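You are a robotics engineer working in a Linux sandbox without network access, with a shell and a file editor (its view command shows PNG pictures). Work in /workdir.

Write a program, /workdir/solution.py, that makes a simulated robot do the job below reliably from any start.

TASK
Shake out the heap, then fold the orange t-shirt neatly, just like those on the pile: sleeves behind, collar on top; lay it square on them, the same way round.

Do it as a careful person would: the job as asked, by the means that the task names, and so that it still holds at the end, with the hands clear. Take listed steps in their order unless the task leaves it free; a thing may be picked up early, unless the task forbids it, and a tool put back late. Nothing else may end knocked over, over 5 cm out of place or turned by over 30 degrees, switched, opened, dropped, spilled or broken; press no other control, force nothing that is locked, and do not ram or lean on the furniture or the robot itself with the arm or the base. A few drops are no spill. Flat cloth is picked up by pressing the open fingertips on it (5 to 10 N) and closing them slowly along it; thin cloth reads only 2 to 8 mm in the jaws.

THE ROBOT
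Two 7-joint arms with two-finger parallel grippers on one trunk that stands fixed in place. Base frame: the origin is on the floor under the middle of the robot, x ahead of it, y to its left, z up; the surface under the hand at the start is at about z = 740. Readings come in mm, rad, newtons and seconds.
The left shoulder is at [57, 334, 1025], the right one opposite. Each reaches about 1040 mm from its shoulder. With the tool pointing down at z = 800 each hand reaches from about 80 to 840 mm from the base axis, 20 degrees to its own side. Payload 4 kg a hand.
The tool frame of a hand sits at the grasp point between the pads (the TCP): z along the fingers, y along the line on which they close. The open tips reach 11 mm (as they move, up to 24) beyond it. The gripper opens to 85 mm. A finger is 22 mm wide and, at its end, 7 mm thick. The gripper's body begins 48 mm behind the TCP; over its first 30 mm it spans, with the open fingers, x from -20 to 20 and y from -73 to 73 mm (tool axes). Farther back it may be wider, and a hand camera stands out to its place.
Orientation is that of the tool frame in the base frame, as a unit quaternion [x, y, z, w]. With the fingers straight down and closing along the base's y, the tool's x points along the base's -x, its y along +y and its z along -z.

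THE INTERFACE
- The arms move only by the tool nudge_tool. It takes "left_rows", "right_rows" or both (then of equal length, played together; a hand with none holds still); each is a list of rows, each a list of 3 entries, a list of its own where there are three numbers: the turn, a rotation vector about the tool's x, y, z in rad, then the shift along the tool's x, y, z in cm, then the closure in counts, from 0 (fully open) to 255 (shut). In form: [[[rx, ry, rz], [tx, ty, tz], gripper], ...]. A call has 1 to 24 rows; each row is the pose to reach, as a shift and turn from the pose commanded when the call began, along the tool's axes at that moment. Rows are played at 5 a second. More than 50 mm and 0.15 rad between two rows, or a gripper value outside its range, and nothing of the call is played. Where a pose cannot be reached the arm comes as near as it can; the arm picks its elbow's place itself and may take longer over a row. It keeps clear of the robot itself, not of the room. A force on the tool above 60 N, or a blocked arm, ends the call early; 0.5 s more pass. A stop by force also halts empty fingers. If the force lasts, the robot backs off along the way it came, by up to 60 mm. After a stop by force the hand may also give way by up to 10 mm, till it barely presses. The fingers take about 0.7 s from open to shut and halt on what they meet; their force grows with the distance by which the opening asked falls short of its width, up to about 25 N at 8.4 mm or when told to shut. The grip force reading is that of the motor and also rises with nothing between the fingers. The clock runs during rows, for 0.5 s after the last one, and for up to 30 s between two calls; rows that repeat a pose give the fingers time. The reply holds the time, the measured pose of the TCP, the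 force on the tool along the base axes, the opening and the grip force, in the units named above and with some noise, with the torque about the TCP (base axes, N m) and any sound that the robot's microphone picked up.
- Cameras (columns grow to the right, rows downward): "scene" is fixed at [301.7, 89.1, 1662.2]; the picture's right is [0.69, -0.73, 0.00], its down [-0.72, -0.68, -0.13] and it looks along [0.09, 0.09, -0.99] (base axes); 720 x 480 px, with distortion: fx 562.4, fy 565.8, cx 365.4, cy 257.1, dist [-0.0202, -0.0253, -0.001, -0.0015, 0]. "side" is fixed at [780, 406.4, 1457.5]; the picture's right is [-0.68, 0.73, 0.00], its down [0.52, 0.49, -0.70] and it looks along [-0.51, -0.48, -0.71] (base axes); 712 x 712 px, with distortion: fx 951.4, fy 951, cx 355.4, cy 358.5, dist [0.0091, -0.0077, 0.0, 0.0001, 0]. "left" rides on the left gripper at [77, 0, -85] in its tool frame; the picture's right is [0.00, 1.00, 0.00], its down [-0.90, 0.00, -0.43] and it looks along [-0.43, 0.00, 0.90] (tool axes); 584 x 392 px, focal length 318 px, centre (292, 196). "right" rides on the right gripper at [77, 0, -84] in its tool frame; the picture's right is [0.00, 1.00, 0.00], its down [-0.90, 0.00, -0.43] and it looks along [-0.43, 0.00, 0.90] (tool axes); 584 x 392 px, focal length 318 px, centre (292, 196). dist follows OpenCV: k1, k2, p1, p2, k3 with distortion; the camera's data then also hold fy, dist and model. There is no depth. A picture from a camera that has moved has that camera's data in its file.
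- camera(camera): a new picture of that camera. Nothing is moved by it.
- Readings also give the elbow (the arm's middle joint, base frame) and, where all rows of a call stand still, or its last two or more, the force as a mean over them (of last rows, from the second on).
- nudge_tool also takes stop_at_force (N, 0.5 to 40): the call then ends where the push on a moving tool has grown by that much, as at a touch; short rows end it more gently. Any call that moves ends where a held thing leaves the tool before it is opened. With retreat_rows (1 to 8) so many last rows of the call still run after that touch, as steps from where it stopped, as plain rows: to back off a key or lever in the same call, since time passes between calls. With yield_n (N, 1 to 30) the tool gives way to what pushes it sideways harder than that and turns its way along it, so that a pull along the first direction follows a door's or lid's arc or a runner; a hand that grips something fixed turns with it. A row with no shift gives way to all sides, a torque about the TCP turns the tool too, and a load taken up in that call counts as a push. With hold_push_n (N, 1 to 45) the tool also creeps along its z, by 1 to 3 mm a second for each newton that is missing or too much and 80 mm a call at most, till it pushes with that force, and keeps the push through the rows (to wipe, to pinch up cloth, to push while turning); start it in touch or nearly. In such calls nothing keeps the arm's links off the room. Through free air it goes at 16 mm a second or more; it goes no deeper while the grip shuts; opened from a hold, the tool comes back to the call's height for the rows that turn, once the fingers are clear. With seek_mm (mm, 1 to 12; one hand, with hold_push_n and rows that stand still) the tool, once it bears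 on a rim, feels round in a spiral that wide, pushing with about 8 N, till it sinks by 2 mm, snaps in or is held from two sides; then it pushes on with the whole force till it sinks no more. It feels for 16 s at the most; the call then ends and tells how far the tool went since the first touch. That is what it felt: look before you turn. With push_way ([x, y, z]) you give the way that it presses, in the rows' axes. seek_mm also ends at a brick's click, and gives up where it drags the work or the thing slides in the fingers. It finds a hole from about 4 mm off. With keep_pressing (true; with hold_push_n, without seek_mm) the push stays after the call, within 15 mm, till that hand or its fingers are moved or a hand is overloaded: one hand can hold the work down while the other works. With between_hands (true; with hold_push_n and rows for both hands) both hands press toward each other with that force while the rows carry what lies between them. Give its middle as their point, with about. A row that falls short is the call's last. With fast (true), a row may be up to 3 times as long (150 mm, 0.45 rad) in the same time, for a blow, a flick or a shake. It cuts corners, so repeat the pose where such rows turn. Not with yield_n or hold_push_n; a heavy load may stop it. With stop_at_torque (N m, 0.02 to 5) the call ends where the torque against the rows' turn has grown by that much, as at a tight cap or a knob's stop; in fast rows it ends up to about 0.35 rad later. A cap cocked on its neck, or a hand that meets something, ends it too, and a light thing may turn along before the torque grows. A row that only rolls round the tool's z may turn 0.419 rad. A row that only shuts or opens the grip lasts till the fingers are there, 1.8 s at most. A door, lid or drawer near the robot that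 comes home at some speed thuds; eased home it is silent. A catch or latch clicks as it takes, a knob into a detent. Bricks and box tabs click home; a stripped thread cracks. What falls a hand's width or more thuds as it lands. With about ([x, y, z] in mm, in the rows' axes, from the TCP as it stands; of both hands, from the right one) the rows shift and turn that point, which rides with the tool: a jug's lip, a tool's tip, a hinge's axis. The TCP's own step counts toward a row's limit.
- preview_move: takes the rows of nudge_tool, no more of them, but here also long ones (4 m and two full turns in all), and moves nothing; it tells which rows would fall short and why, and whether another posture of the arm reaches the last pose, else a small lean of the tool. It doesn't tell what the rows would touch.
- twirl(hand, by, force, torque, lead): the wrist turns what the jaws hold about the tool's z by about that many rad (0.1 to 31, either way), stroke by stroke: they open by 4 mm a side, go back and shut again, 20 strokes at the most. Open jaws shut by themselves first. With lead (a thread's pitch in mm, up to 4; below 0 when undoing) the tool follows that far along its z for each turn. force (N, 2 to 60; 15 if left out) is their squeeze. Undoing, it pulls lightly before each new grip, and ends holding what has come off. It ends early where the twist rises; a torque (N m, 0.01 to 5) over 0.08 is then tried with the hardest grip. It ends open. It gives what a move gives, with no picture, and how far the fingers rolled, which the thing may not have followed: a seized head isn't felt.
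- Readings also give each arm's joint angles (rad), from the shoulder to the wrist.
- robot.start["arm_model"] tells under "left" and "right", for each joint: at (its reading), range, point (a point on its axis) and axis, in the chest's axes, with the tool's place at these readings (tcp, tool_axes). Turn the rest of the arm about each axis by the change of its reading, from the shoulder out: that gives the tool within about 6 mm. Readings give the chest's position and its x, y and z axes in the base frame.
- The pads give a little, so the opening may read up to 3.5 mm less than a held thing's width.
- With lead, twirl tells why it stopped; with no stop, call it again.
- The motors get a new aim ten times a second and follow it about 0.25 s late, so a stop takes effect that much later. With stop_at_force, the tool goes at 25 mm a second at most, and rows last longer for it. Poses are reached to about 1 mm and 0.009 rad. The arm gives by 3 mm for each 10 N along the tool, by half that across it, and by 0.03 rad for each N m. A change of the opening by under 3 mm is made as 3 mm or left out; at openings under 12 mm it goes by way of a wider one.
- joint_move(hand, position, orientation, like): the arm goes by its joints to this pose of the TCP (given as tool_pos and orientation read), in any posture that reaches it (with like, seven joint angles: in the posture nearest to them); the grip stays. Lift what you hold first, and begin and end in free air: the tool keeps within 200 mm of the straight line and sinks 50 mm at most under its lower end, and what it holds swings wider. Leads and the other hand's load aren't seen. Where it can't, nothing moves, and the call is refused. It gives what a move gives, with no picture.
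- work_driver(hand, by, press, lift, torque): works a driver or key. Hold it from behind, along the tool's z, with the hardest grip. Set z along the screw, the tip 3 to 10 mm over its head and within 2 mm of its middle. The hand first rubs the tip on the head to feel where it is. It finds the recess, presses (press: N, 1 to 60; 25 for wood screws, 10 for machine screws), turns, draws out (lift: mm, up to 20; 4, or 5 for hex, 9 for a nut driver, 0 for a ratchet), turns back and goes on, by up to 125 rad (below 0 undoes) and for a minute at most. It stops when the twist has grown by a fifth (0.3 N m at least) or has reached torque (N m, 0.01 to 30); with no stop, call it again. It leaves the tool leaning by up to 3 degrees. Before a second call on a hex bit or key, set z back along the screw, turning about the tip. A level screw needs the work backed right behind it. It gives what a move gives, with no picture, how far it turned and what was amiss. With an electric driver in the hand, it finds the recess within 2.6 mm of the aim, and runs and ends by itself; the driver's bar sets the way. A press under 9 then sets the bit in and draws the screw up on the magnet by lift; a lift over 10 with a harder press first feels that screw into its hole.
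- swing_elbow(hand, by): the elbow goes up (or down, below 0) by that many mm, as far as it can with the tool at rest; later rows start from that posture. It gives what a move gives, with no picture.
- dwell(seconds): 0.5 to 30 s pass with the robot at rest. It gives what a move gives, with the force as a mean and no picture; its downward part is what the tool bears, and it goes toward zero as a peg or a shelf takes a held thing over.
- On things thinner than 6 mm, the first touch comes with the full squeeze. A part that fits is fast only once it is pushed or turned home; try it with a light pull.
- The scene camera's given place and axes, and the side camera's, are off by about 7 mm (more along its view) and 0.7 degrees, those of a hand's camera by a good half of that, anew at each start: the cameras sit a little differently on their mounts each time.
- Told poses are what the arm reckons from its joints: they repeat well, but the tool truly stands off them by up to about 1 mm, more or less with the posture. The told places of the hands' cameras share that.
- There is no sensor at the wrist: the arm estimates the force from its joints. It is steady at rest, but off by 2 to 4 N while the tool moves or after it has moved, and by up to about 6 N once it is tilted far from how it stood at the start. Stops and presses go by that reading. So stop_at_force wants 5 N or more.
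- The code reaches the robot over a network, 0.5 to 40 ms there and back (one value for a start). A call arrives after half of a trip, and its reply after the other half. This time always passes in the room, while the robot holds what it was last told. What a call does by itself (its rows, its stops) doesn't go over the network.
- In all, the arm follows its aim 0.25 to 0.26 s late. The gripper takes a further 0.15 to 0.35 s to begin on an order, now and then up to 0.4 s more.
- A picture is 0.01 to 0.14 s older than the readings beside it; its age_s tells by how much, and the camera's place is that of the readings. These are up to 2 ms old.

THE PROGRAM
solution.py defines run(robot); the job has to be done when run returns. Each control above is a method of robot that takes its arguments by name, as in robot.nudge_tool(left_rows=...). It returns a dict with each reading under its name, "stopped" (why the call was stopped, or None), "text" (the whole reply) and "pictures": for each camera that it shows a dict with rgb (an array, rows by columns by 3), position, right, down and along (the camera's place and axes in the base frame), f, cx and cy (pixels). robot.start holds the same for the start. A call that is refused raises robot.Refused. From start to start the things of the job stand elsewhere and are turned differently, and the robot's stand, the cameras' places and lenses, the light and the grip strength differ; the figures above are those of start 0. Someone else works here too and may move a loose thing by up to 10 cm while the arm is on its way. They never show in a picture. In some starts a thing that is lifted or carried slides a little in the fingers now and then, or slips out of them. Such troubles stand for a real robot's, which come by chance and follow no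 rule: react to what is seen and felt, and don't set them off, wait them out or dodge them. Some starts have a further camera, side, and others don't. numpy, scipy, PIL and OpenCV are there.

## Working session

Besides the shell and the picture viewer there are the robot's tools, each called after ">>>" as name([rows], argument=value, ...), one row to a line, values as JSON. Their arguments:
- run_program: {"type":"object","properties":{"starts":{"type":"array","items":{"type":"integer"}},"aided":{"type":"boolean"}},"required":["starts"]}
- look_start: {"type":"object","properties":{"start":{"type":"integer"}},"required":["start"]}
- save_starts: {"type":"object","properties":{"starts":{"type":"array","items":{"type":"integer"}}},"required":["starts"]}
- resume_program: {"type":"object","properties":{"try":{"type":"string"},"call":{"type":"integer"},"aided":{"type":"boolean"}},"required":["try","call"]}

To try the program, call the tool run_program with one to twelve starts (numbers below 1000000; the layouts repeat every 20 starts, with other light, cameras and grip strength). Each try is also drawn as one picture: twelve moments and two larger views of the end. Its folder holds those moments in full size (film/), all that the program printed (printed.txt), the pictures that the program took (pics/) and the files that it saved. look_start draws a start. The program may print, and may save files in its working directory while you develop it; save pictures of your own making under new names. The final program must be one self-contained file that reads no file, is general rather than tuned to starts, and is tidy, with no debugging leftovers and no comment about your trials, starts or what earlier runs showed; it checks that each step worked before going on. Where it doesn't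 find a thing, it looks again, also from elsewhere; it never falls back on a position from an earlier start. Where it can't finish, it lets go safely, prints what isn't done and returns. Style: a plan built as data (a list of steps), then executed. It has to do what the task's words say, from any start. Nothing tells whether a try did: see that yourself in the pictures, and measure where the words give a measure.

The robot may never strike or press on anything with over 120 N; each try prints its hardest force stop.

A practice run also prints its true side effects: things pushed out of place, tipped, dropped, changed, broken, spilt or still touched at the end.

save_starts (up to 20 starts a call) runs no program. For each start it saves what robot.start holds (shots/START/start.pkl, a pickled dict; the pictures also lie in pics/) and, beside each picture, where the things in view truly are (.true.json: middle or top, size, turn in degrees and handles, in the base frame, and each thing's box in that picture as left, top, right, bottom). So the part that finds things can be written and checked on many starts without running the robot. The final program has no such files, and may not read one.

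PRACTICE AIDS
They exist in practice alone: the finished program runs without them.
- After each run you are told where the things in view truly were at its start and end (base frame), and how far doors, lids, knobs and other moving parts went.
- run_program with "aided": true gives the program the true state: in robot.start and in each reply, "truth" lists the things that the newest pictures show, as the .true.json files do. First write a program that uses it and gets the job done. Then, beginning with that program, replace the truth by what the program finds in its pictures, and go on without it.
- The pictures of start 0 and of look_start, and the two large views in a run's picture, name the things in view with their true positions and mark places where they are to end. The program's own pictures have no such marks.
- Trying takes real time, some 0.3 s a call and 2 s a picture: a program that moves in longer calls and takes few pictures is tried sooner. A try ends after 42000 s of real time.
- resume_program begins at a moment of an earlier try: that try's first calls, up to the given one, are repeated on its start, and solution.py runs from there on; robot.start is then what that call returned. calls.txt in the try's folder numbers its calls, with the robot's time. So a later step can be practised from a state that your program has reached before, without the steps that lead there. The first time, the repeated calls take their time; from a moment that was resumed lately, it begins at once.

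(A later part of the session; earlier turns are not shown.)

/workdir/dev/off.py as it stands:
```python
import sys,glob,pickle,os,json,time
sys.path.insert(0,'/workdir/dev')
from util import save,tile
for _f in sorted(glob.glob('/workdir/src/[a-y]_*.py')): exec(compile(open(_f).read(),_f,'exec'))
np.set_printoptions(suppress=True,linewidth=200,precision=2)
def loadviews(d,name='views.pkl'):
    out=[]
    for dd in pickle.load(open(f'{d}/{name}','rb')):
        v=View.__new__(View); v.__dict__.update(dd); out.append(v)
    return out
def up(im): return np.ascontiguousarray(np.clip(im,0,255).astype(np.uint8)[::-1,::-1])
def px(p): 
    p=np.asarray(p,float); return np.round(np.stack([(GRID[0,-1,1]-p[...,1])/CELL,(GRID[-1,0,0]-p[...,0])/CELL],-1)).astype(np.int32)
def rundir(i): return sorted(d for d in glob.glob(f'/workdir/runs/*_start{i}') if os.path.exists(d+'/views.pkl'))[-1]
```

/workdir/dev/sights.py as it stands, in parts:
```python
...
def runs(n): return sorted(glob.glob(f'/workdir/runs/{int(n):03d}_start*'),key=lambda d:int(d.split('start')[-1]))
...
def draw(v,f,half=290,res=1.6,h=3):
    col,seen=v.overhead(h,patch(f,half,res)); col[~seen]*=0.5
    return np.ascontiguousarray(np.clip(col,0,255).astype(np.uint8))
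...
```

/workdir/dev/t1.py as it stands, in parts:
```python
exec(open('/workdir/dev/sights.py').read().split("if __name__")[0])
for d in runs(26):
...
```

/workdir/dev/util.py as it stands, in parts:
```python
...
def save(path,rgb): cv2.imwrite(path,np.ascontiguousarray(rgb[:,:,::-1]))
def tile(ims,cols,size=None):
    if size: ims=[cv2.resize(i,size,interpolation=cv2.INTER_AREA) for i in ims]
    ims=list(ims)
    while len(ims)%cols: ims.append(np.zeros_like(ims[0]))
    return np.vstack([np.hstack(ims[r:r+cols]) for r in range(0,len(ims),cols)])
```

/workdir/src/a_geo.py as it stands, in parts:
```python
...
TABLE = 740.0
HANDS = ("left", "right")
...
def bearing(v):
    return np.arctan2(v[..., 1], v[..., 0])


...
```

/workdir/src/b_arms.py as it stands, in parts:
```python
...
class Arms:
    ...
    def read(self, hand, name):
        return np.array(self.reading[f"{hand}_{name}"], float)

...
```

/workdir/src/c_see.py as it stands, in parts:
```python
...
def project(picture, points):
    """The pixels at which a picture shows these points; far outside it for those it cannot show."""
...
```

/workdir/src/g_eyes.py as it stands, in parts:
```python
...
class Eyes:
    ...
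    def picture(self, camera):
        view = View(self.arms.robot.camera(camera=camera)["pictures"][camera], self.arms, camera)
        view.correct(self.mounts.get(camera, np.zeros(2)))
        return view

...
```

>>> run_program(starts=[40,41,42,43,44,46,47,48], aided=true)

```text
start 40: the program ran to its end; ended at 219 s after 91 calls; force stops 0; side effects: none; picture: runs/027_start40/film.png
truly, at the start (base frame, mm): small orange t-shirt middle [448.0, 87.0, 772.0], its own corners (two of the hem, then the upper outer ends) [[527.0, 84.0, 741.0], [454.0, 83.0, 741.0], [408.0, 190.0, 741.0], [496.0, 5.0, 741.0]], the middle of its top edge [366.0, 118.0, 745.0], 20% lying open; squeezer cone middle [451.0, 319.0, 773.0], turned -87.0 degrees; pip ring middle [538.0, 324.0, 759.0], turned -87.0 degrees; squeezer cover middle [641.0, 326.0, 785.0], turned -87.0 degrees; folded teal t-shirt middle [460.0, -328.0, 783.0], turned -82.0 degrees; squeezer beaker middle [490.0, 425.0, 787.0], turned -87.0 degrees; folded blue t-shirt middle [472.0, -320.0, 762.0], turned -85.0 degrees; squeezer board middle [553.0, 381.0, 746.0], turned -87.0 degrees; linen board middle [465.0, -322.0, 746.0], turned -84.0 degrees; squeezer strainer middle [615.0, 437.0, 765.0], turned -87.0 degrees
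truly, at the end (base frame, mm): small orange t-shirt middle [619.0, 28.0, 748.0], its own corners (two of the hem, then the upper outer ends) [[641.0, -200.0, 756.0], [544.0, -169.0, 763.0], [526.0, 137.0, 751.0], [709.0, 120.0, 756.0]], the middle of its top edge [639.0, 225.0, 742.0], 56% lying open; squeezer cover middle [641.0, 326.0, 785.0], turned -87.0 degrees; pip ring middle [538.0, 324.0, 759.0], turned -87.0 degrees; squeezer cone middle [451.0, 319.0, 773.0], turned -87.0 degrees; squeezer beaker middle [490.0, 425.0, 787.0], turned -87.0 degrees; squeezer board middle [553.0, 381.0, 746.0], turned -87.0 degrees; squeezer strainer middle [615.0, 437.0, 765.0], turned -87.0 degrees

start 41: the program ran to its end; ended at 270 s after 122 calls; force stops 0; side effects: none; picture: runs/027_start41/film.png
truly, at the start (base frame, mm): small orange t-shirt middle [632.0, 192.0, 772.0], its own corners (two of the hem, then the upper outer ends) [[711.0, 202.0, 741.0], [639.0, 189.0, 741.0], [575.0, 287.0, 741.0], [692.0, 119.0, 741.0]], the middle of its top edge [546.0, 209.0, 745.0], 20% lying open; squeezer cone middle [658.0, 415.0, 773.0], turned -84.0 degrees; squeezer beaker middle [691.0, 523.0, 787.0], turned -84.0 degrees; pip ring middle [744.0, 424.0, 759.0], turned -84.0 degrees
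truly, at the end (base frame, mm): small orange t-shirt middle [720.0, -322.0, 807.0], its own corners (two of the hem, then the upper outer ends) [[799.0, -291.0, 804.0], [726.0, -449.0, 802.0], [733.0, -380.0, 803.0], [806.0, -243.0, 801.0]], the middle of its top edge [813.0, -371.0, 795.0], 31% lying open; folded teal t-shirt middle [716.0, -340.0, 783.0], turned -103.0 degrees; folded blue t-shirt middle [727.0, -327.0, 762.0], turned -106.0 degrees; linen board middle [724.0, -327.0, 746.0], turned -105.0 degrees; squeezer cone middle [658.0, 415.0, 773.0], turned -84.0 degrees

start 42: the program ran to its end; ended at 111 s after 49 calls; force stops 0; side effects: small tee is still touched; picture: runs/027_start42/film.png
truly, at the start (base frame, mm): small orange t-shirt middle [651.0, 142.0, 772.0], its own corners (two of the hem, then the upper outer ends) [[729.0, 158.0, 741.0], [658.0, 140.0, 741.0], [589.0, 233.0, 741.0], [716.0, 74.0, 741.0]], the middle of its top edge [565.0, 154.0, 745.0], 21% lying open; squeezer cone middle [623.0, 419.0, 773.0], turned -83.0 degrees; squeezer beaker middle [655.0, 528.0, 787.0], turned -83.0 degrees; pip ring middle [710.0, 429.0, 759.0], turned -83.0 degrees; squeezer board middle [721.0, 487.0, 746.0], turned -83.0 degrees; squeezer cover middle [812.0, 438.0, 785.0], turned -83.0 degrees; squeezer strainer middle [779.0, 548.0, 765.0], turned -83.0 degrees
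truly, at the end (base frame, mm): small orange t-shirt middle [861.0, 148.0, 1016.0], its own corners (two of the hem, then the upper outer ends) [[859.0, -5.0, 1195.0], [818.0, 293.0, 1219.0], [821.0, 330.0, 908.0], [873.0, -39.0, 898.0]], the middle of its top edge [874.0, 169.0, 825.0], 20% lying open

start 43: the program ran to its end; ended at 234 s after 121 calls; force stops 0; side effects: none; picture: runs/027_start43/film.png
truly, at the start (base frame, mm): small orange t-shirt middle [605.0, 123.0, 772.0], its own corners (two of the hem, then the upper outer ends) [[677.0, 157.0, 741.0], [613.0, 122.0, 741.0], [522.0, 195.0, 741.0], [685.0, 73.0, 741.0]], the middle of its top edge [519.0, 112.0, 745.0], 20% lying open; folded teal t-shirt middle [549.0, -294.0, 783.0], turned -68.0 degrees; folded blue t-shirt middle [557.0, -287.0, 762.0], turned -71.0 degrees; linen board middle [552.0, -288.0, 746.0], turned -70.0 degrees; squeezer cone middle [568.0, 357.0, 773.0], turned -91.0 degrees; squeezer beaker middle [616.0, 460.0, 787.0], turned -91.0 degrees; pip ring middle [655.0, 355.0, 759.0], turned -91.0 degrees; squeezer board middle [674.0, 411.0, 746.0], turned -91.0 degrees
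truly, at the end (base frame, mm): small orange t-shirt middle [443.0, -50.0, 754.0], its own corners (two of the hem, then the upper outer ends) [[469.0, -1.0, 756.0], [487.0, -84.0, 749.0], [501.0, -76.0, 749.0], [474.0, 10.0, 751.0]], the middle of its top edge [489.0, -39.0, 775.0], 27% lying open; folded teal t-shirt middle [549.0, -294.0, 783.0], turned -68.0 degrees; folded blue t-shirt middle [557.0, -287.0, 762.0], turned -71.0 degrees; linen board middle [552.0, -288.0, 746.0], turned -70.0 degrees; squeezer cone middle [568.0, 357.0, 773.0], turned -91.0 degrees; squeezer beaker middle [616.0, 460.0, 787.0], turned -91.0 degrees; pip ring middle [655.0, 355.0, 759.0], turned -91.0 degrees

start 44: the program ran to its end; ended at 302 s after 135 calls; force stops 0; side effects: none; picture: runs/027_start44/film.png
truly, at the start (base frame, mm): small orange t-shirt middle [501.0, 236.0, 772.0], its own corners (two of the hem, then the upper outer ends) [[580.0, 227.0, 741.0], [507.0, 231.0, 741.0], [468.0, 341.0, 741.0], [543.0, 151.0, 741.0]], the middle of its top edge [422.0, 271.0, 745.0], 21% lying open; squeezer cone middle [507.0, 463.0, 773.0], turned -90.0 degrees; squeezer beaker middle [553.0, 566.0, 787.0], turned -90.0 degrees; folded teal t-shirt middle [492.0, -274.0, 783.0], turned -105.0 degrees; pip ring middle [594.0, 462.0, 759.0], turned -90.0 degrees; folded blue t-shirt middle [502.0, -274.0, 762.0], turned -108.0 degrees; squeezer board middle [613.0, 518.0, 746.0], turned -90.0 degrees; linen board middle [498.0, -271.0, 746.0], turned -106.0 degrees; squeezer cover middle [697.0, 457.0, 785.0], turned -90.0 degrees; squeezer strainer middle [678.0, 570.0, 765.0], turned -90.0 degrees
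truly, at the end (base frame, mm): small orange t-shirt middle [479.0, -281.0, 805.0], its own corners (two of the hem, then the upper outer ends) [[580.0, -244.0, 806.0], [534.0, -373.0, 803.0], [492.0, -316.0, 809.0], [455.0, -147.0, 771.0]], the middle of its top edge [591.0, -318.0, 795.0], 32% lying open; folded teal t-shirt middle [491.0, -277.0, 783.0], turned -104.0 degrees; folded blue t-shirt middle [502.0, -275.0, 762.0], turned -108.0 degrees; linen board middle [498.0, -271.0, 746.0], turned -106.0 degrees; squeezer cone middle [507.0, 463.0, 773.0], turned -90.0 degrees; squeezer beaker middle [553.0, 566.0, 787.0], turned -90.0 degrees; pip ring middle [594.0, 462.0, 759.0], turned -90.0 degrees; squeezer board middle [613.0, 518.0, 746.0], turned -90.0 degrees; squeezer cover middle [697.0, 457.0, 785.0], turned -90.0 degrees

start 46: the program ran to its end; ended at 229 s after 116 calls; force stops 0; side effects: none; picture: runs/027_start46/film.png
truly, at the start (base frame, mm): small orange t-shirt middle [605.0, -477.0, 772.0], its own corners (two of the hem, then the upper outer ends) [[656.0, -538.0, 741.0], [606.0, -485.0, 741.0], [655.0, -379.0, 741.0], [576.0, -567.0, 741.0]], the middle of its top edge [573.0, -396.0, 745.0], 21% lying open; folded teal t-shirt middle [365.0, -734.0, 783.0], turned -128.0 degrees; folded blue t-shirt middle [377.0, -737.0, 762.0], turned -131.0 degrees; linen board middle [372.0, -733.0, 746.0], turned -129.0 degrees
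truly, at the end (base frame, mm): small orange t-shirt middle [339.0, -736.0, 806.0], its own corners (two of the hem, then the upper outer ends) [[412.0, -756.0, 803.0], [348.0, -809.0, 804.0], [312.0, -841.0, 803.0], [376.0, -632.0, 822.0]], the middle of its top edge [426.0, -828.0, 796.0], 32% lying open; folded teal t-shirt middle [352.0, -740.0, 783.0], turned -132.0 degrees; folded blue t-shirt middle [372.0, -738.0, 762.0], turned -132.0 degrees; linen board middle [372.0, -733.0, 746.0], turned -129.0 degrees

start 47: the program ran to its end; ended at 259 s after 130 calls; force stops 0; side effects: none; picture: runs/027_start47/film.png
truly, at the start (base frame, mm): small orange t-shirt middle [392.0, -386.0, 772.0], its own corners (two of the hem, then the upper outer ends) [[465.0, -417.0, 741.0], [397.0, -393.0, 741.0], [391.0, -276.0, 741.0], [407.0, -480.0, 741.0]], the middle of its top edge [327.0, -329.0, 745.0], 21% lying open; folded teal t-shirt middle [361.0, -743.0, 783.0], turned -90.0 degrees; squeezer cone middle [428.0, -94.0, 773.0], turned -91.0 degrees; squeezer beaker middle [475.0, 9.0, 787.0], turned -91.0 degrees; folded blue t-shirt middle [371.0, -740.0, 762.0], turned -93.0 degrees; linen board middle [366.0, -739.0, 746.0], turned -91.0 degrees; pip ring middle [515.0, -96.0, 759.0], turned -91.0 degrees; squeezer board middle [534.0, -41.0, 746.0], turned -91.0 degrees; squeezer cover middle [618.0, -103.0, 785.0], turned -91.0 degrees; squeezer strainer middle [600.0, 11.0, 765.0], turned -91.0 degrees
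truly, at the end (base frame, mm): small orange t-shirt middle [352.0, -752.0, 805.0], its own corners (two of the hem, then the upper outer ends) [[416.0, -601.0, 745.0], [421.0, -827.0, 805.0], [358.0, -836.0, 811.0], [383.0, -705.0, 805.0]], the middle of its top edge [465.0, -779.0, 795.0], 33% lying open; folded teal t-shirt middle [361.0, -744.0, 783.0], turned -90.0 degrees; folded blue t-shirt middle [371.0, -740.0, 762.0], turned -93.0 degrees; linen board middle [366.0, -739.0, 746.0], turned -91.0 degrees

start 48: the program ran to its end; ended at 251 s after 118 calls; force stops 0; side effects: none; picture: runs/027_start48/film.png
truly, at the start (base frame, mm): small orange t-shirt middle [539.0, 15.0, 772.0], its own corners (two of the hem, then the upper outer ends) [[617.0, 3.0, 741.0], [545.0, 11.0, 741.0], [511.0, 122.0, 741.0], [577.0, -71.0, 741.0]], the middle of its top edge [461.0, 55.0, 745.0], 21% lying open; squeezer cone middle [581.0, 266.0, 773.0], turned -91.0 degrees; squeezer beaker middle [628.0, 369.0, 787.0], turned -91.0 degrees; pip ring middle [668.0, 264.0, 759.0], turned -91.0 degrees; folded teal t-shirt middle [566.0, -448.0, 783.0], turned -118.0 degrees; folded blue t-shirt middle [575.0, -444.0, 762.0], turned -120.0 degrees
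truly, at the end (base frame, mm): small orange t-shirt middle [595.0, -406.0, 796.0], its own corners (two of the hem, then the upper outer ends) [[701.0, -291.0, 750.0], [663.0, -355.0, 760.0], [541.0, -548.0, 795.0], [669.0, -321.0, 781.0]], the middle of its top edge [656.0, -517.0, 798.0], 33% lying open; folded teal t-shirt middle [566.0, -448.0, 783.0], turned -118.0 degrees; folded blue t-shirt middle [575.0, -444.0, 762.0], turned -120.0 degrees; linen board middle [573.0, -446.0, 746.0], turned -119.0 degrees; squeezer beaker middle [628.0, 369.0, 787.0], turned -91.0 degrees; squeezer cone middle [581.0, 266.0, 773.0], turned -91.0 degrees
```

```bash
cd /workdir && for s in 40 41 42 43; do echo "#### $s"; grep -v '^\[' runs/027_start$s/log.txt | cut -c1-330; done; cat dev/sights.py
```

```text
#### 40
== survey
mount left [7.69 0.28]
mount right [2.16 1.  ]
== shake_out
shake 1.9866073505269783 [ 600.   -200.      1.47] [array([406.47, 187.17]), array([501.83,  -0.5 ])] [array([2.62, 0.  , 0.45]), array([-2.88,  0.  ,  0.45])]
changes [np.float64(0.0), np.float64(0.0)]
== spread
hem [ 588.5  -130.75    1.36] 1.8235792 [-32.33  18.68] 0
spread 5.449501027173869 [ 600.   -200.      1.47] [array([449.6 , -80.65]), array([ 728.47, -141.09])] [array([2.88, 0.3 , 0.45]), array([-3.14,  0.  ,  0.45])]
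changes [np.float64(0.0), np.float64(0.0)]
== fold_side
flat [ 598.15 -202.68    1.45] 2.4183798 L [156. 159. 160. 159. 160. 211. 203. 172.] R [163. 160. 160. 161. 160. 205. 197. 176.]
side -1 grips [152. 168.] creases [94. 94.]
both 0.644889973988471 [array([-2.62,  0.  ,  0.45]), array([0.  , 0.  , 0.45])]
changes [np.float64(0.0), np.float64(0.0)]
== fold_side
flat [ 614.94 -196.42    1.46] 2.2110078 L [150. 157. 157. 158. 160. 217. 204. 175.] R [92. 92. 93. 93. 90. 86. 92. 84.]
side 1 grips [142. 168.] creases [92.85 99.02]
both 0.23617953133870434 [array([-3.14,  0.  ,  0.45]), array([ 0.  , -0.3 ,  0.45])]
changes [np.float64(0.0), np.float64(0.0)]
== fold_in_half
flat [ 588.17 -194.6     1.46] 2.7177947 L [ 75.  78.  82.  89.  92.  97. 101.  95.] R [111. 108. 108. 105. 102.  95. 104.  93.]
half 1.0 -15.0 2.1582786378404877 [array([-3.14,  0.  ,  0.9 ]), array([ 0.26, -0.3 ,  0.45])]
SETBACK the left arm found no way: it found no way there; nothing moved
   truth [[641, -200, 756], [544, -169, 763], [526, 137, 751], [709, 120, 756]] neck [639.0, 225.0, 742.0] open 0.56 top 777.0
#### 41
== survey
mount left [-4.36  0.03]
mount right [-2.94  2.57]
== shake_out
shake 1.8592733249454287 [ 666.   -160.      1.61] [array([576.22, 281.16]), array([698.06, 112.36])] [array([2.88, 0.  , 0.45]), array([-1.05,  0.  ,  0.45])]
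changes [np.float64(0.0), np.float64(0.0)]
== spread
hem [650.8  -90.54   1.5 ] 2.3222132 [-30.06  12.78] 0
spread 4.398719865986853 [ 694.   -160.      1.68] [array([507.91, -60.54]), array([793.84, -77.94])] [array([2.88, 0.3 , 0.45]), array([-3.14,  0.  ,  0.45])]
changes [np.float64(0.0), np.float64(0.0)]
== fold_side
flat [ 690.06 -163.98    1.68] 2.5707185 L [155. 159. 159. 158. 158. 187. 188. 165.] R [158. 158. 158. 159. 159. 204. 200. 162.]
side -1 grips [147. 168.] creases [94. 94.]
both 1.0612015106888453 [array([-2.62,  0.  ,  0.45]), array([-0.79,  0.  ,  0.45])]
changes [np.float64(0.0), np.float64(0.0)]
== fold_side
flat [ 704.29 -166.27    1.71] 2.6252708 L [149. 158. 159. 159. 159. 187. 188. 167.] R [88. 89. 90. 92. 90. 91. 89. 89.]
side 1 grips [140. 168.] creases [97.12 95.34]
both 0.1754690009755192 [array([-3.14,  0.  ,  0.45]), array([0.  , 0.  , 0.45])]
changes [np.float64(0.0), np.float64(0.0)]
== fold_in_half
flat [ 689.69 -169.94    1.7 ] 2.5578597 L [74. 85. 92. 92. 93. 91. 93. 90.] R [98. 99. 98. 96. 96. 91. 92. 91.]
half 0.0 -5.5 1.744263230218655 [array([-3.14,  0.  ,  0.45]), array([ 0.  , -0.3 ,  0.45])]
changes [np.float64(0.0), np.float64(0.0)]
== line_up
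packet [683.16 -99.85   4.99] 8.868343 L [106. 104. 100.  97.  95.  90.  76.] R [ 92.  99. 103. 105. 102.  86.  92.] top [112. 113. 111.  98. 106.] fold [123. 121. 119. 113. 109.] collar 6.4420013
   truth [[735, -139, 747], [616, -163, 745], [643, -132, 750], [777, -126, 749]] neck [705.0, -205.0, 761.0] open 0.3 top 782.0
beside -79.50677099687071 218.34924865639945 -61.76505050536464
push 1.3915607083591255 ['right'] [1.05 0.   0.45] 13 [683.16 -99.85   4.     4.99] [770.06 -73.89   4.     6.07] 1.254493064133359
packet [762.41 -65.33   6.02] 8.784286 L [106. 103.  99.  95.  95.  90.  76.] R [ 89.  98. 102. 105. 105.  87.  95.] top [110. 115. 112.  96. 106.] fold [123. 120. 121. 114. 111.] collar 7.9964795
   truth [[826, -41, 747], [780, -161, 748], [770, -120, 751], [835, 2, 749]] neck [871.0, -103.0, 754.0] open 0.3 top 774.0
beside -9.280057489883433 268.761612026796 -2.7406374462038148
== lay_on_pile
packet [762.53 -66.15   6.02] 8.786582 L [106. 103.  98.  96.  96.  91.  76.] R [ 88.  97. 103. 104. 104.  86.  94.] top [112. 115. 112. 100. 110.] fold [123. 120. 121. 114. 109.] collar 10.4821415
   truth [[826, -41, 747], [780, -161, 748], [770, -120, 751], [835, 2, 749]] neck [871.0, -103.0, 754.0] open 0.3 top 774.0
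draw 0.5010333545127286 ['right'] [array([0.  , 0.  , 0.45])] [-13.77 175.49] 104.0
changes [np.float64(452.0)]
== inspect
packet [ 721.07 -332.78    5.93] 8.326396 L [113. 103.  99. 103. 113. 109. 105.] R [ 82.  92. 107. 117. 121.  91.  67.] top [ 87.  96. 104. 110. 110.] fold [114. 112. 110. 111. 106.] collar 2.957026
   truth [[799, -291, 804], [726, -449, 802], [733, -380, 803], [806, -243, 801]] neck [813.0, -371.0, 795.0] open 0.31 top 836.0
on pile [ 6.65 -1.96] -7.951402653399425
#### 42
== survey
mount left [-0.54 -1.95]
mount right [-5.    3.04]
== shake_out
shake 3.14881883828039 [440.    80.     0.14] [array([590.92, 230.87]), array([722.65,  73.23])] [array([-3.14,  0.  ,  0.45]), array([-1.31,  0.  ,  0.45])]
changes [np.float64(0.0), np.float64(0.0)]
== spread
hem [571.51  43.15   0.26] 1.8708216 [ 25.11 -54.77] 0
spread 10.516122508611218 [440.    80.     0.14] [array([556.06, 189.8 ]), array([625.87, -87.05])] [array([-3.14,  0.  ,  0.45]), array([ 0.79, -0.3 ,  0.45])]
changes [np.float64(0.0), np.float64(0.0)]
SETBACK the cloth did not come along: a hand fell short
   truth [[859, -5, 1195], [818, 293, 1219], [820, 330, 908], [873, -39, 898]] neck [872.0, 169.0, 825.0] open 0.2 top 1235.0
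#### 43
== survey
mount left [ 2.93 -3.73]
mount right [ 5.23 -0.52]
== shake_out
shake 2.0858945195921286 [386.    26.     0.07] [array([522.95, 196.06]), array([692.5 ,  70.29])] [array([-3.14,  0.  ,  0.45]), array([-1.31,  0.  ,  0.45])]
changes [np.float64(0.0), np.float64(0.0)]
== spread
hem [489.26   7.31   0.08] 2.7946043 [  1.7  -25.87] 0
spread 5.513841972915489 [386.    26.     0.07] [array([500.75, 153.54]), array([ 524.3 , -137.39])] [array([-3.14,  0.  ,  0.45]), array([0.26, 0.  , 0.45])]
changes [np.float64(0.0), np.float64(200.0)]
== fold_side
flat [381.36  27.13   0.08] 2.502918 L [156. 159. 160. 159. 158. 194. 192. 171.] R [162. 161. 160. 163. 164. 212. 194. 173.]
side 1 grips [147. 168.] creases [94. 94.]
both 0.26826659465718206 [array([0.  , 0.  , 0.45]), array([0.  , 0.  , 0.45])]
changes [np.float64(0.0), np.float64(0.0)]
== fold_side
flat [371.9   35.57   0.07] 2.6321957 L [102. 103. 105. 105. 105. 103. 103. 105.] R [160. 158. 157. 159. 159. 213. 196. 175.]
side -1 grips [149. 168.] creases [88.4  87.61]
both 0.2306446168561535 [array([0.  , 0.  , 0.45]), array([0.  , 0.  , 0.45])]
changes [np.float64(0.0), np.float64(0.0)]
== fold_in_half
flat [369.1   16.44   0.09] 3.7004325 L [111. 111. 112. 113. 112. 109. 108. 109.] R [87. 88. 88. 87. 84. 81. 81. 79.]
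half 14.0 12.0 3.0468880960823572 [array([ 0. , -0.3,  0. ]), array([-0.52,  0.  ,  0.45])]
changes [np.float64(0.0), np.float64(0.0)]
== line_up
packet [417.65  29.07   3.2 ] 7.652776 L [111. 107. 103.  98.  94.  90.  93.] R [ 98. 100. 102. 104.  99.  83.  93.] top [106. 106.  86. 108. 108.] fold [115. 111. 109. 103.  99.] collar 3.4323163
   truth [[376, -16, 756], [387, 84, 752], [372, 81, 749], [367, -26, 750]] neck [369.0, 29.0, 770.0] open 0.28 top 794.0
beside 4.360346273783179 347.49628891031114 160.6946652253179
push 0.6587654074803555 ['right'] [-0.52  0.    0.45] 13 [417.65  29.07   4.     3.2 ] [446.45 -51.55   4.     0.39] 0.5223945756952747
packet [452.56 -51.24   0.53] 6.42363 L [106. 102.  96.  90.  87.  83.  79.] R [97. 96. 95. 92. 91. 76. 94.] top [107. 103.  88. 106. 114.] fold [113. 117. 117. 110. 102.] collar 9.903142
   truth [[471, -1, 756], [500, -79, 750], [512, -70, 749], [475, 11, 751]] neck [495.0, -36.0, 777.0] open 0.27 top 791.0
beside 5.7682339128052575 259.93442409726174 7.806010438567547
push 0.03253352786103697 ['right'] [0.79 0.   0.45] 13 [452.56 -51.24   4.     0.53] [446.45 -51.55   4.     0.39] 0.020423060572361016
packet [444.74 -50.53   0.44] 6.4632874 L [108. 102.  97.  92.  87.  83.  78.] R [97. 98. 96. 93. 87. 77. 95.] top [106. 101.  88. 107. 115.] fold [114. 115. 116. 109. 101.] collar 10.208344
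   truth [[469, -1, 756], [487, -84, 749], [501, -76, 749], [474, 10, 751]] neck [489.0, -39.0, 775.0] open 0.27 top 791.0
beside -1.1819050264216173 263.5967264917029 2.621293778922333
== lay_on_pile
packet [444.8  -51.53   0.44] 6.533182 L [108. 102.  98.  93.  88.  85.  79.] R [98. 97. 95. 92. 87. 78. 94.] top [106. 103.  88. 107. 116.] fold [114. 115. 114. 107. 101.] collar 9.955188
   truth [[469, -1, 756], [487, -84, 749], [501, -76, 749], [474, 10, 751]] neck [489.0, -39.0, 775.0] open 0.27 top 791.0
draw 0.4718295174062124 ['right'] [array([0.  , 0.  , 0.45])] [  1.88 182.69] 92.0
changes [np.float64(924.0)]
SETBACK the shirt has been moved
   truth [[469, -1, 756], [487, -84, 749], [501, -76, 749], [474, 10, 751]] neck [489.0, -39.0, 775.0] open 0.27 top 791.0
exec(open('/workdir/dev/off.py').read())
def patch(f,half,res):
    k=np.arange(half,-half,-res); return place(f,np.stack(np.meshgrid(k,k,indexing='ij'),-1))
def runs(n): return sorted(glob.glob(f'/workdir/runs/{int(n):03d}_start*'),key=lambda d:int(d.split('start')[-1]))
def wide(v): return v.camera in HANDS and v.picture['position'][2]>1100
def draw(v,f,half=290,res=1.6,h=3):
    col,seen=v.overhead(h,patch(f,half,res)); col[~seen]*=0.5
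    return np.ascontiguousarray(np.clip(col,0,255).astype(np.uint8))
if __name__=='__main__':
    ims=[]
    for d in runs(sys.argv[1]):
        vs=loadviews(d,'views2.pkl')
        for tag in sys.argv[2].split(','):
            w=[v for v in vs if v.tag==tag and wide(v)]
            if not w: ims.append(np.zeros((363,363,3),np.uint8)); continue
            v=w[-1]; k=v.truth or [u.truth for u in vs if u.truth][-1]; H=np.array(k['own_corners'])[:2,:2]
            f=np.r_[k['centre'][:2],bearing(H[1]-H[0])-np.pi/2]; im=draw(v,f)
            cv2.putText(im,d.split('start')[-1]+' '+tag,(3,18),0,0.6,(255,0,0),2); ims.append(im)
    save('/workdir/view/a.png',tile(ims,int(sys.argv[3]) if len(sys.argv)>3 else 6))
```

```bash
cd /workdir && for s in 44 46 47 48; do echo "#### $s"; grep -v '^\[' runs/027_start$s/log.txt | cut -c1-300; done; cat dev/off.py; ls runs/027_start41 runs/027_start41/film; ls runs/027_start41/pics | tail -20
```

```text
#### 44
== survey
mount left [-2.21  0.54]
mount right [-3.26  7.22]
== shake_out
shake 1.3146631642511197 [574.   320.    -1.68] [array([468.27, 336.92]), array([548.93, 147.62])] [array([-0.52,  0.  ,  0.9 ]), array([-0.26,  0.  ,  0.45])]
changes [np.float64(0.0), np.float64(0.0)]
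== spread
hem [570.55 248.8   -1.69] 2.7684 [-28.83   4.01] 0
spread 2.1933216278476193 [560.   320.    -1.75] [array([712.51, 209.75]), array([426.95, 244.4 ])] [array([-0.26,  0.3 ,  0.45]), array([0.26, 0.3 , 0.45])]
changes [np.float64(0.0), np.float64(0.0)]
== fold_side
flat [560.52 319.88  -1.77] 4.870343 L [153. 159. 159. 157. 159. 196. 198. 153.] R [156. 158. 158. 158. 158. 189. 193. 150.]
side -1 grips [147. 168.] creases [94. 94.]
both 0.31759274938420673 [array([0.  , 0.3 , 0.45]), array([-3.14,  0.  ,  0.45])]
changes [np.float64(0.0), np.float64(0.0)]
== fold_side
flat [549.4  328.79  -1.78] 3.0852957 L [153. 159. 158. 157. 159. 205. 201. 165.] R [83. 91. 93. 92. 91. 89. 88. 88.]
side 1 grips [142. 168.] creases [94.42 97.77]
both 0.20337959471914152 [array([0.  , 0.  , 0.45]), array([-3.14,  0.  ,  0.45])]
changes [np.float64(0.0), np.float64(0.0)]
== fold_in_half
flat [551.66 330.92  -1.73] 4.445714 L [ 89.  98. 102. 102. 102. 101. 101. 100.] R [85. 92. 93. 94. 92. 90. 92. 92.]
half 5.0 3.0 0.47500003732086515 [array([0. , 0. , 0.9]), array([-3.14, -0.3 ,  0.45])]
changes [np.float64(0.0), np.float64(292.0)]
== line_up
packet [532.3  253.88   1.39] 8.509803 L [106. 114. 113. 109.  98.  81.  46.] R [118. 113. 111. 110. 107.  97.  91.] top [ 93. 109.  98.  96.  69.] fold [103. 108. 112. 113. 113.] collar 4.3423944
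   truth [[489, 319, 749], [606, 308, 748], [563, 259, 757], [408, 183, 750]] neck [550.0, 357.0, 742.0] open 0.31 top 787.0
beside -83.63996047380111 522.9245476345151 93.176642117152
push 0.9957023845663477 ['left'] [-1.31  0.    0.45] 13 [532.3  253.88   4.     1.39] [552.29 -19.39   4.    -0.24] 0.9133410130232809
packet [552.94 -15.08  -0.17] 8.718115 L [110. 117. 116. 109. 100.  89.  45.] R [114. 115. 114. 113. 108. 101.  94.] top [ 99. 109. 103. 101.  75.] fold [107. 111. 115. 113. 111.] collar 4.0773077
   truth [[622, 25, 750], [607, -89, 750], [557, -47, 757], [485, 110, 749]] neck [658.0, -37.0, 742.0] open 0.31 top 785.0
beside -0.3784767793278405 266.3458917665252 4.018490196124948
push 0.020711186573703542 ['left'] [-0.79  0.    0.45] 13 [552.94 -15.08   4.    -0.17] [552.29 -19.39   4.    -0.24] 0.014541137017610213
packet [551.76 -16.49  -0.2 ] 8.652659 L [110. 118. 115. 109.  97.  84.  43.] R [114. 114. 114. 112. 108. 100.  94.] top [ 98. 108. 101. 102.  75.] fold [109. 111. 112. 111. 108.] collar 3.6595504
   truth [[624, 18, 751], [604, -92, 750], [554, -48, 756], [493, 111, 749]] neck [656.0, -44.0, 747.0] open 0.31 top 784.0
beside -1.1989367661680816 264.69722631741615 2.3259548435297046
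== lay_on_pile
packet [551.5  -16.67  -0.19] 8.687501 L [108. 118. 116. 109.  97.  86.  43.] R [113. 114. 114. 112. 108. 100.  94.] top [ 98. 108. 101. 102.  75.] fold [109. 109. 112. 111. 108.] collar 4.048345
   truth [[624, 18, 751], [604, -92, 750], [554, -48, 756], [493, 111, 749]] neck [656.0, -44.0, 747.0] open 0.31 top 784.0
draw 0.6521108176048438 ['right'] [array([ 0.  , -0.3 ,  0.45])] [  3.59 164.6 ] 112.0
changes [np.float64(276.0)]
== inspect
SETBACK the front of the folded shirt does not show
   truth [[580, -244, 806], [534, -373, 803], [492, -316, 809], [455, -147, 771]] neck [591.0, -318.0, 795.0] open 0.32 top 838.0
#### 46
== survey
mount right [-1.48 -1.67]
== shake_out
shake 3.195077724105724 [ 454.   -626.      0.77] [array([ 655.06, -377.24]), array([ 574.92, -576.51])] [array([-2.09,  0.  ,  0.45]), array([-2.88,  0.  ,  0.45])]
changes [np.float64(0.0), np.float64(0.0)]
== spread
hem [ 541.08 -593.47    0.87] 2.931632 [-14.75 -37.07] 0
spread 7.507005947208378 [ 454.   -626.      0.77] [array([ 439.06, -482.19]), array([ 664.76, -671.22])] [array([2.88, 0.  , 0.45]), array([-2.36,  0.  ,  0.45])]
changes [np.float64(0.0), np.float64(0.0)]
== fold_side
flat [ 452.27 -631.47    0.79] 4.1010056 L [159. 161. 161. 160. 159. 192. 205. 192.] R [164. 164. 163. 163. 165. 213. 198. 183.]
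side -1 grips [152. 168.] creases [94. 94.]
both 100.0 None
side -1 grips [152. 168.] creases [94. 94.]
changes [np.float64(0.0)]
side -1 grips [ 92. 167.] creases [94. 94.]
changes [np.float64(0.0)]
== fold_side
flat [ 453.84 -640.27    0.75] 2.4408252 L [157. 159. 158. 158. 160. 202. 216. 192.] R [106. 106. 113. 109. 100.  91.  87.  89.]
side 1 grips [148. 168.] creases [ 79.   101.74]
both 0.9247803231753055 [array([-2.36,  0.  ,  0.45]), array([ 0.  , -0.3 ,  0.45])]
changes [np.float64(0.0), np.float64(0.0)]
== fold_in_half
flat [ 446.12 -638.68    0.77] 2.0158787 L [ 83.  88.  89.  92.  91.  99. 103.  98.] R [ 97. 102. 113. 112. 107.  97.  93.  90.]
half 4.0 -8.5 3.0123212792454623 [array([-3.14,  0.  ,  0.  ]), array([-3.14,  0.  ,  0.45])]
changes [np.float64(68.0), np.float64(0.0)]
== line_up
packet [ 515.88 -595.61    3.9 ] 7.952121 L [103. 108. 107.  98. 102.  99.  82.] R [102. 105. 105. 105. 103.  97.  99.] top [110. 105. 103. 105.  97.] fold [107. 109. 111. 108. 106.] collar 4.3589807
   truth [[498, -652, 749], [452, -600, 750], [420, -566, 750], [617, -612, 769]] neck [456.0, -650.0, 766.0] open 0.29 top 789.0
beside 28.451215727506934 217.14018619011824 -95.03996787636801
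push 2.2561848534027207 ['right'] [1.57 0.   0.45] 13 [ 515.88 -595.61    4.      3.9 ] [ 524.34 -543.17    4.      5.56] 2.0593877118168136
packet [ 531.56 -550.3     5.53] 9.461402 L [103. 107. 104.  98.  98.  95.  75.] R [103. 106. 105. 105. 101.  92.  94.] top [101. 118. 112. 111.  92.] fold [116. 118. 121. 118. 113.] collar 3.7619855
   truth [[585, -560, 750], [537, -607, 750], [506, -642, 750], [537, -441, 770]] neck [616.0, -627.0, 747.0] open 0.3 top 785.0
beside 10.1304542732707 261.44872968131267 -1.6481304936877172
== lay_on_pile
packet [ 532.47 -551.25    5.53] 9.602539 L [105. 108. 103. 100.  97.  94.  71.] R [103. 105. 104. 104. 101.  92.  93.] top [100. 118. 110. 109.  91.] fold [117. 120. 122. 120. 114.] collar 3.4590986
   truth [[585, -560, 750], [537, -607, 750], [506, -642, 750], [537, -441, 770]] neck [616.0, -627.0, 747.0] open 0.3 top 785.0
draw 1.1455464362553915 ['right'] [array([0.  , 0.  , 0.45])] [  9.54 168.86] 104.0
changes [np.float64(0.0)]
== inspect
packet [ 357.41 -749.37    5.39] 10.399995 L [107. 111. 107. 109. 106.  97.  70.] R [110. 111. 110. 110. 106. 103. 101.] top [102. 115. 104. 101.  91.] fold [112. 116. 118. 123. 123.] collar 6.174922
   truth [[412, -756, 803], [348, -809, 804], [312, -841, 803], [376, -632, 822]] neck [426.0, -828.0, 796.0] open 0.32 top 837.0
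on pile [11.57 -3.58] -10.101450804201741
#### 47
== survey
mount right [ 3.09 -0.68]
== shake_out
shake 2.5412015850826535 [ 266.   -440.      0.14] [array([ 387.  , -277.74]), array([ 411.1 , -485.39])] [array([-2.88,  0.  ,  0.45]), array([-2.88,  0.  ,  0.45])]
changes [np.float64(0.0), np.float64(0.0)]
== spread
hem [ 374.21 -447.04    0.13] 1.8395602 [  6.18 -22.01] 0
spread 6.535799545954944 [ 294.   -440.      0.14] [array([ 375.36, -298.12]), array([ 415.32, -586.11])] [array([-3.14,  0.  ,  0.45]), array([-3.14,  0.  ,  0.45])]
changes [np.float64(0.0), np.float64(0.0)]
== fold_side
flat [ 287.38 -440.23    0.14] 1.6775275 L [157. 158. 157. 158. 158. 182. 185. 174.] R [158. 158. 157. 158. 158. 200. 191. 168.]
side -1 grips [148. 168.] creases [94. 94.]
both 2.355409728621666 [array([-1.31,  0.  ,  0.45]), array([0.  , 0.3 , 0.45])]
changes [np.float64(0.0), np.float64(0.0)]
== fold_side
flat [ 285.68 -438.58    0.08] 3.905623 L [156. 159. 158. 159. 160. 186. 186. 168.] R [76. 77. 74. 87. 90. 90. 94. 95.]
side 1 grips [147. 166.] creases [108.67  89.9 ]
both 0.49824826619870294 [array([0.  , 0.  , 0.45]), array([0.26, 0.3 , 0.45])]
changes [np.float64(0.0), np.float64(0.0)]
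== fold_in_half
flat [ 280.12 -408.62    0.04] 5.304274 L [92. 91. 89. 85. 83. 79. 79. 81.] R [ 89. 102.  96. 102. 100.  99.  97.  96.]
half -8.5 -5.0 2.4713767964132503 [array([-2.62,  0.  ,  0.45]), array([-3.14, -0.3 ,  0.45])]
changes [np.float64(0.0), np.float64(0.0)]
== line_up
packet [ 357.69 -415.07    3.16] 6.1072955 L [ 87.  93.  98. 107. 115.  78.  78.] R [100.  98.  99. 100. 100. 101.  97.] top [111.  98. 100. 107.  94.] fold [102. 108. 109. 110. 109.] collar 5.142705
   truth [[311, -536, 742], [286, -354, 749], [355, -348, 762], [343, -450, 753]] neck [252.0, -395.0, 742.0] open 0.3 top 780.0
beside 3.100092947154212 329.30030878971024 -179.54745213375946
push 1.3951291018906382 ['right'] [ 1.31 -0.3   0.  ] 13 [ 357.69 -415.07    4.      3.16] [ 355.41 -482.4     4.      6.3 ] 0.22457223879760918
packet [ 354.83 -478.49    6.03] 5.967488 L [ 81.  89.  97. 106. 114.  72.  72.] R [ 97.  96.  97.  97. 100. 100.  95.] top [109. 100. 103. 106.  91.] fold [114. 116. 111. 109. 110.] collar 3.1128037
   truth [[434, -376, 742], [403, -553, 749], [336, -541, 762], [376, -451, 753]] neck [449.0, -526.0, 746.0] open 0.3 top 780.0
beside -0.5328501562910462 265.91674683971627 -15.096524089435949
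push 0.23470788868209752 ['right'] [ 0.52 -0.3   0.45] 13 [ 354.83 -478.49    4.      6.03] [ 355.41 -482.4     4.      6.3 ] 0.11443792665792867
packet [ 354.31 -479.25    6.23] 5.852664 L [ 81.  87.  96. 104. 112.  73.  71.] R [96. 95. 95. 95. 98. 98. 93.] top [108. 100. 104. 104.  91.] fold [111. 115. 113. 109. 107.] collar 2.5216737
   truth [[414, -366, 742], [418, -542, 750], [351, -545, 762], [369, -454, 750]] neck [456.0, -510.0, 749.0] open 0.29 top 780.0
beside -1.062855017593869 265.16636726048273 -3.8048120189184096
push 0.22354269353638373 ['right'] [ 0.52 -0.3   0.45] 13 [ 354.31 -479.25    4.      6.23] [ 355.41 -482.4     4.      6.3 ] 0.1123951438696969
packet [ 354.93 -480.72   -0.  ] 5.8362455 L [ 81.  87.  95. 105. 111.  71.  67.] R [96. 96. 94. 96. 98. 98. 94.] top [106.  98. 104. 104.  87.] fold [113. 115. 113. 109. 106.] collar 3.289032
   truth [[409, -364, 742], [420, -540, 750], [354, -546, 762], [368, -455, 749]] neck [458.0, -506.0, 750.0] open 0.29 top 778.0
beside -0.4584946048580565 263.6857509511612 -0.7649235334970864
== lay_on_pile
packet [ 354.85 -480.09    6.29] 5.8551273 L [ 81.  87.  95. 105. 110.  72.  68.] R [96. 94. 94. 96. 97. 99. 93.] top [107.  97. 104. 104.  88.] fold [114. 116. 113. 109. 105.] collar 2.9734504
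   truth [[409, -364, 742], [420, -540, 750], [354, -546, 762], [368, -455, 749]] neck [458.0, -506.0, 750.0] open 0.29 top 778.0
draw 0.7731819435105476 ['right'] [array([0.  , 0.  , 0.45])] [ -0.86 180.19] 96.0
changes [np.float64(432.0)]
== inspect
packet [ 363.63 -745.87   -0.12] 8.581934 L [ 91. 100. 116. 129. 125.  88.  68.] R [106. 110. 113. 113. 114. 110.  91.] top [ 99. 100. 100. 106.  89.] fold [106. 107. 107. 109. 109.] collar 5.464445
   truth [[416, -601, 745], [421, -827, 805], [358, -836, 811], [383, -705, 805]] neck [465.0, -779.0, 795.0] open 0.33 top 837.0
on pile [ 5.11 -1.69] -7.404529076396687
#### 48
== survey
mount left [0.8  0.64]
mount right [ -1.01 -10.06]
== shake_out
shake 0.964741647332825 [ 546.   -266.      1.54] [array([511.02, 117.43]), array([581.7 , -75.76])] [array([2.88, 0.  , 0.45]), array([-2.88,  0.  ,  0.45])]
changes [np.float64(0.0), np.float64(0.0)]
== spread
hem [ 573.13 -164.31    1.53] 2.1193514 [  2.57 -23.58] 0
spread 2.1913210573266246 [ 546.   -266.      1.54] [array([ 428.23, -138.74]), array([ 716.32, -147.51])] [array([-3.14,  0.  ,  0.45]), array([-3.14,  0.  ,  0.9 ])]
changes [np.float64(0.0), np.float64(0.0)]
== fold_side
flat [ 543.88 -267.22    1.54] 2.2850275 L [157. 159. 158. 158. 158. 200. 202. 171.] R [158. 157. 157. 159. 161. 207. 189. 176.]
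side -1 grips [147. 168.] creases [94. 94.]
both 0.29801559239913333 [array([-2.88,  0.  ,  0.45]), array([0.  , 0.  , 0.45])]
changes [np.float64(0.0), np.float64(0.0)]
== fold_side
flat [ 559.63 -271.89    1.56] 2.629786 L [156. 157. 158. 159. 159. 210. 207. 174.] R [91. 90. 91. 91. 92. 89. 92. 93.]
side 1 grips [145. 168.] creases [96.61 95.44]
both 0.19540291260543283 [array([-3.14,  0.  ,  0.45]), array([ 0.  , -0.3 ,  0.45])]
changes [np.float64(0.0), np.float64(0.0)]
== fold_in_half
flat [ 542.34 -275.43    1.57] 2.0343845 L [ 89.  89.  89.  91.  91.  94. 106.  94.] R [92. 92. 94. 94. 94. 93. 95. 97.]
half 0.5 -1.5 0.7021746786005092 [array([ 0.  , -0.3 ,  0.45]), array([-3.14,  0.  ,  0.9 ])]
changes [np.float64(0.0), np.float64(0.0)]
== line_up
packet [ 546.82 -194.26    4.76] 4.91123 L [98. 92. 91. 90. 92. 93. 90.] R [88. 91. 92. 93. 93. 86. 89.] top [ 89. 109. 106. 116. 103.] fold [112. 114. 115. 113. 110.] collar 5.582624
   truth [[586, -254, 750], [505, -252, 748], [480, -222, 751], [571, -215, 756]] neck [544.0, -301.0, 755.0] open 0.28 top 777.0
beside -132.27515520373112 216.91470951255587 -60.35189844481877
push 1.4935005236286658 ['right'] [1.57 0.   0.45] 13 [ 546.82 -194.26    4.      4.76] [ 685.08 -214.62    4.      5.81] 1.41789545303234
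packet [ 683.78 -213.11    5.77] 4.608933 L [91. 92. 93. 91. 90. 91. 89.] R [86. 91. 92. 93. 93. 88. 91.] top [ 91. 105. 104. 114. 104.] fold [115. 114. 117. 114. 112.] collar 5.1970935
   truth [[755, -207, 750], [712, -278, 749], [673, -284, 750], [713, -200, 755]] neck [776.0, -274.0, 742.0] open 0.29 top 776.0
beside -1.8414463547033364 262.7474660872928 -1.9707991318949651
== lay_on_pile
packet [ 683.32 -213.13    5.77] 4.6906643 L [91. 92. 93. 91. 90. 92. 89.] R [89. 90. 92. 93. 93. 87. 91.] top [ 91. 108. 105. 115. 107.] fold [113. 113. 117. 113. 110.] collar 4.6419406
   truth [[755, -207, 750], [712, -278, 749], [673, -284, 750], [713, -200, 755]] neck [776.0, -274.0, 742.0] open 0.29 top 776.0
draw 0.6590827954064391 ['right'] [array([0.  , 0.  , 0.45])] [ -4.91 182.36] 93.0
changes [np.float64(216.0)]
== inspect
SETBACK the front of the folded shirt does not show
   truth [[701, -291, 750], [663, -355, 760], [541, -548, 795], [669, -321, 781]] neck [656.0, -517.0, 798.0] open 0.33 top 836.0
import sys,glob,pickle,os,json,time
sys.path.insert(0,'/workdir/dev')
from util import save,tile
for _f in sorted(glob.glob('/workdir/src/[a-y]_*.py')): exec(compile(open(_f).read(),_f,'exec'))
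np.set_printoptions(suppress=True,linewidth=200,precision=2)
def loadviews(d,name='views.pkl'):
    out=[]
    for dd in pickle.load(open(f'{d}/{name}','rb')):
        v=View.__new__(View); v.__dict__.update(dd); out.append(v)
    return out
def up(im): return np.ascontiguousarray(np.clip(im,0,255).astype(np.uint8)[::-1,::-1])
def px(p): 
    p=np.asarray(p,float); return np.round(np.stack([(GRID[0,-1,1]-p[...,1])/CELL,(GRID[-1,0,0]-p[...,0])/CELL],-1)).astype(np.int32)
def rundir(i): return sorted(d for d in glob.glob(f'/workdir/runs/*_start{i}') if os.path.exists(d+'/views.pkl'))[-1]
runs/027_start41:
calls.txt
film
film.png
log.txt
pics
printed.txt
solution.py
state.pkl
views2.pkl

runs/027_start41/film:
00_0s.png
01_26s.png
02_42s.png
03_68s.png
04_89s.png
05_105s.png
06_128s.png
07_143s.png
08_174s.png
09_210s.png
10_236s.png
11_270s.png
099_left.json
099_left.png
113_left.json
113_left.png
114_right.json
114_right.png
124_right.json
124_right.png
127_right.json
127_right.png
136_right.json
136_right.png
138_right.json
138_right.png
140_right.json
140_right.png
143_right.json
143_right.png
150_right.json
150_right.png
```

View /workdir/runs/027_start41/film.png

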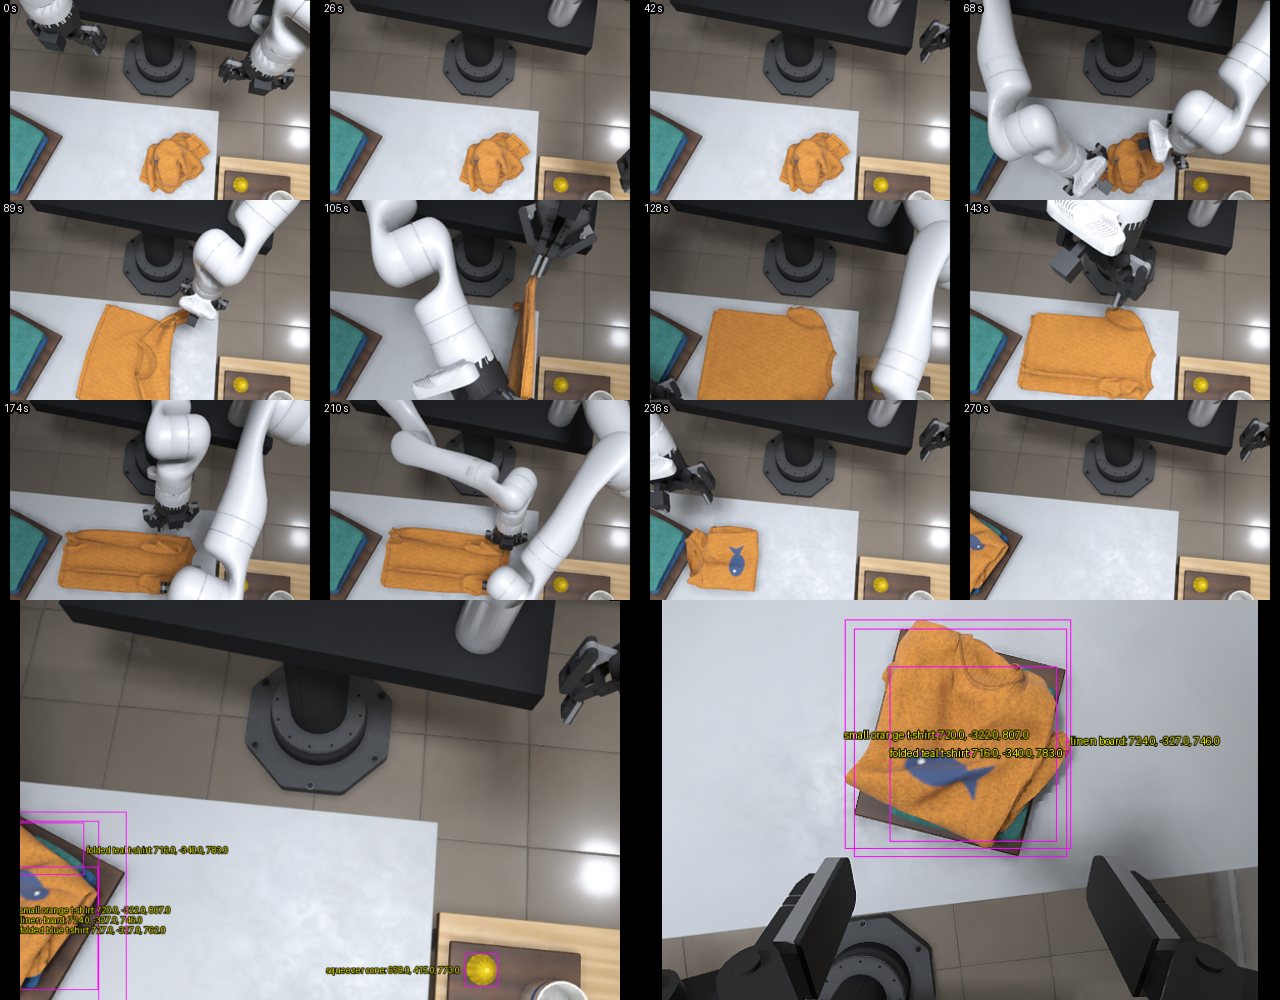

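```bash
cd /workdir && cat > dev/stages.py <<'EOF'
exec(open('/workdir/dev/sights.py').read().split("if __name__")[0])
# usage: stages.py run tag:index,... [half] [cols] [starts]
ims=[]
half=int(sys.argv[3]) if len(sys.argv)>3 else 200
only=sys.argv[5].split(',') if len(sys.argv)>5 else None
N=int(os.environ.get('N',320))
for d in runs(sys.argv[1]):
    if only and d.split('start')[-1] not in only: continue
    vs=loadviews(d,'views2.pkl')
    for spec in sys.argv[2].split(','):
        tag,i=(spec+':0').split(':')[:2]
        w=[v for v in vs if v.tag==tag and v.camera in HANDS and v.picture['position'][2]>1080 and v.truth and abs(v.tip[2]-TABLE)>220]
        def centred(v):
            p=project(v.picture,np.array(v.truth['centre'],float)); return abs(p[0]-292)<70 and abs(p[1]-150)<80
        w=[v for v in w if centred(v)]
        try: v=w[int(i)]
        except IndexError: ims.append(np.zeros((N,N,3),np.uint8)); continue
        k=v.truth; H=np.array(k['own_corners'])[:2,:2]
        f=np.r_[k['centre'][:2],bearing(H[1]-H[0])-np.pi/2]; im=draw(v,f,half,2*half/N,k['centre'][2]-TABLE)[:N,:N]
        im=np.ascontiguousarray(im)
        cv2.putText(im,d.split('start')[-1]+' '+spec,(3,18),0,0.55,(255,0,0),2); ims.append(im)
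save('/workdir/view/a.png',tile(ims,int(sys.argv[4]) if len(sys.argv)>4 else 6))
EOF
python dev/stages.py 27 fold_in_half:0,line_up:0,lay_on_pile:-1,inspect:-1 230 4 41,43,44,48
```

```text
(no output)
```

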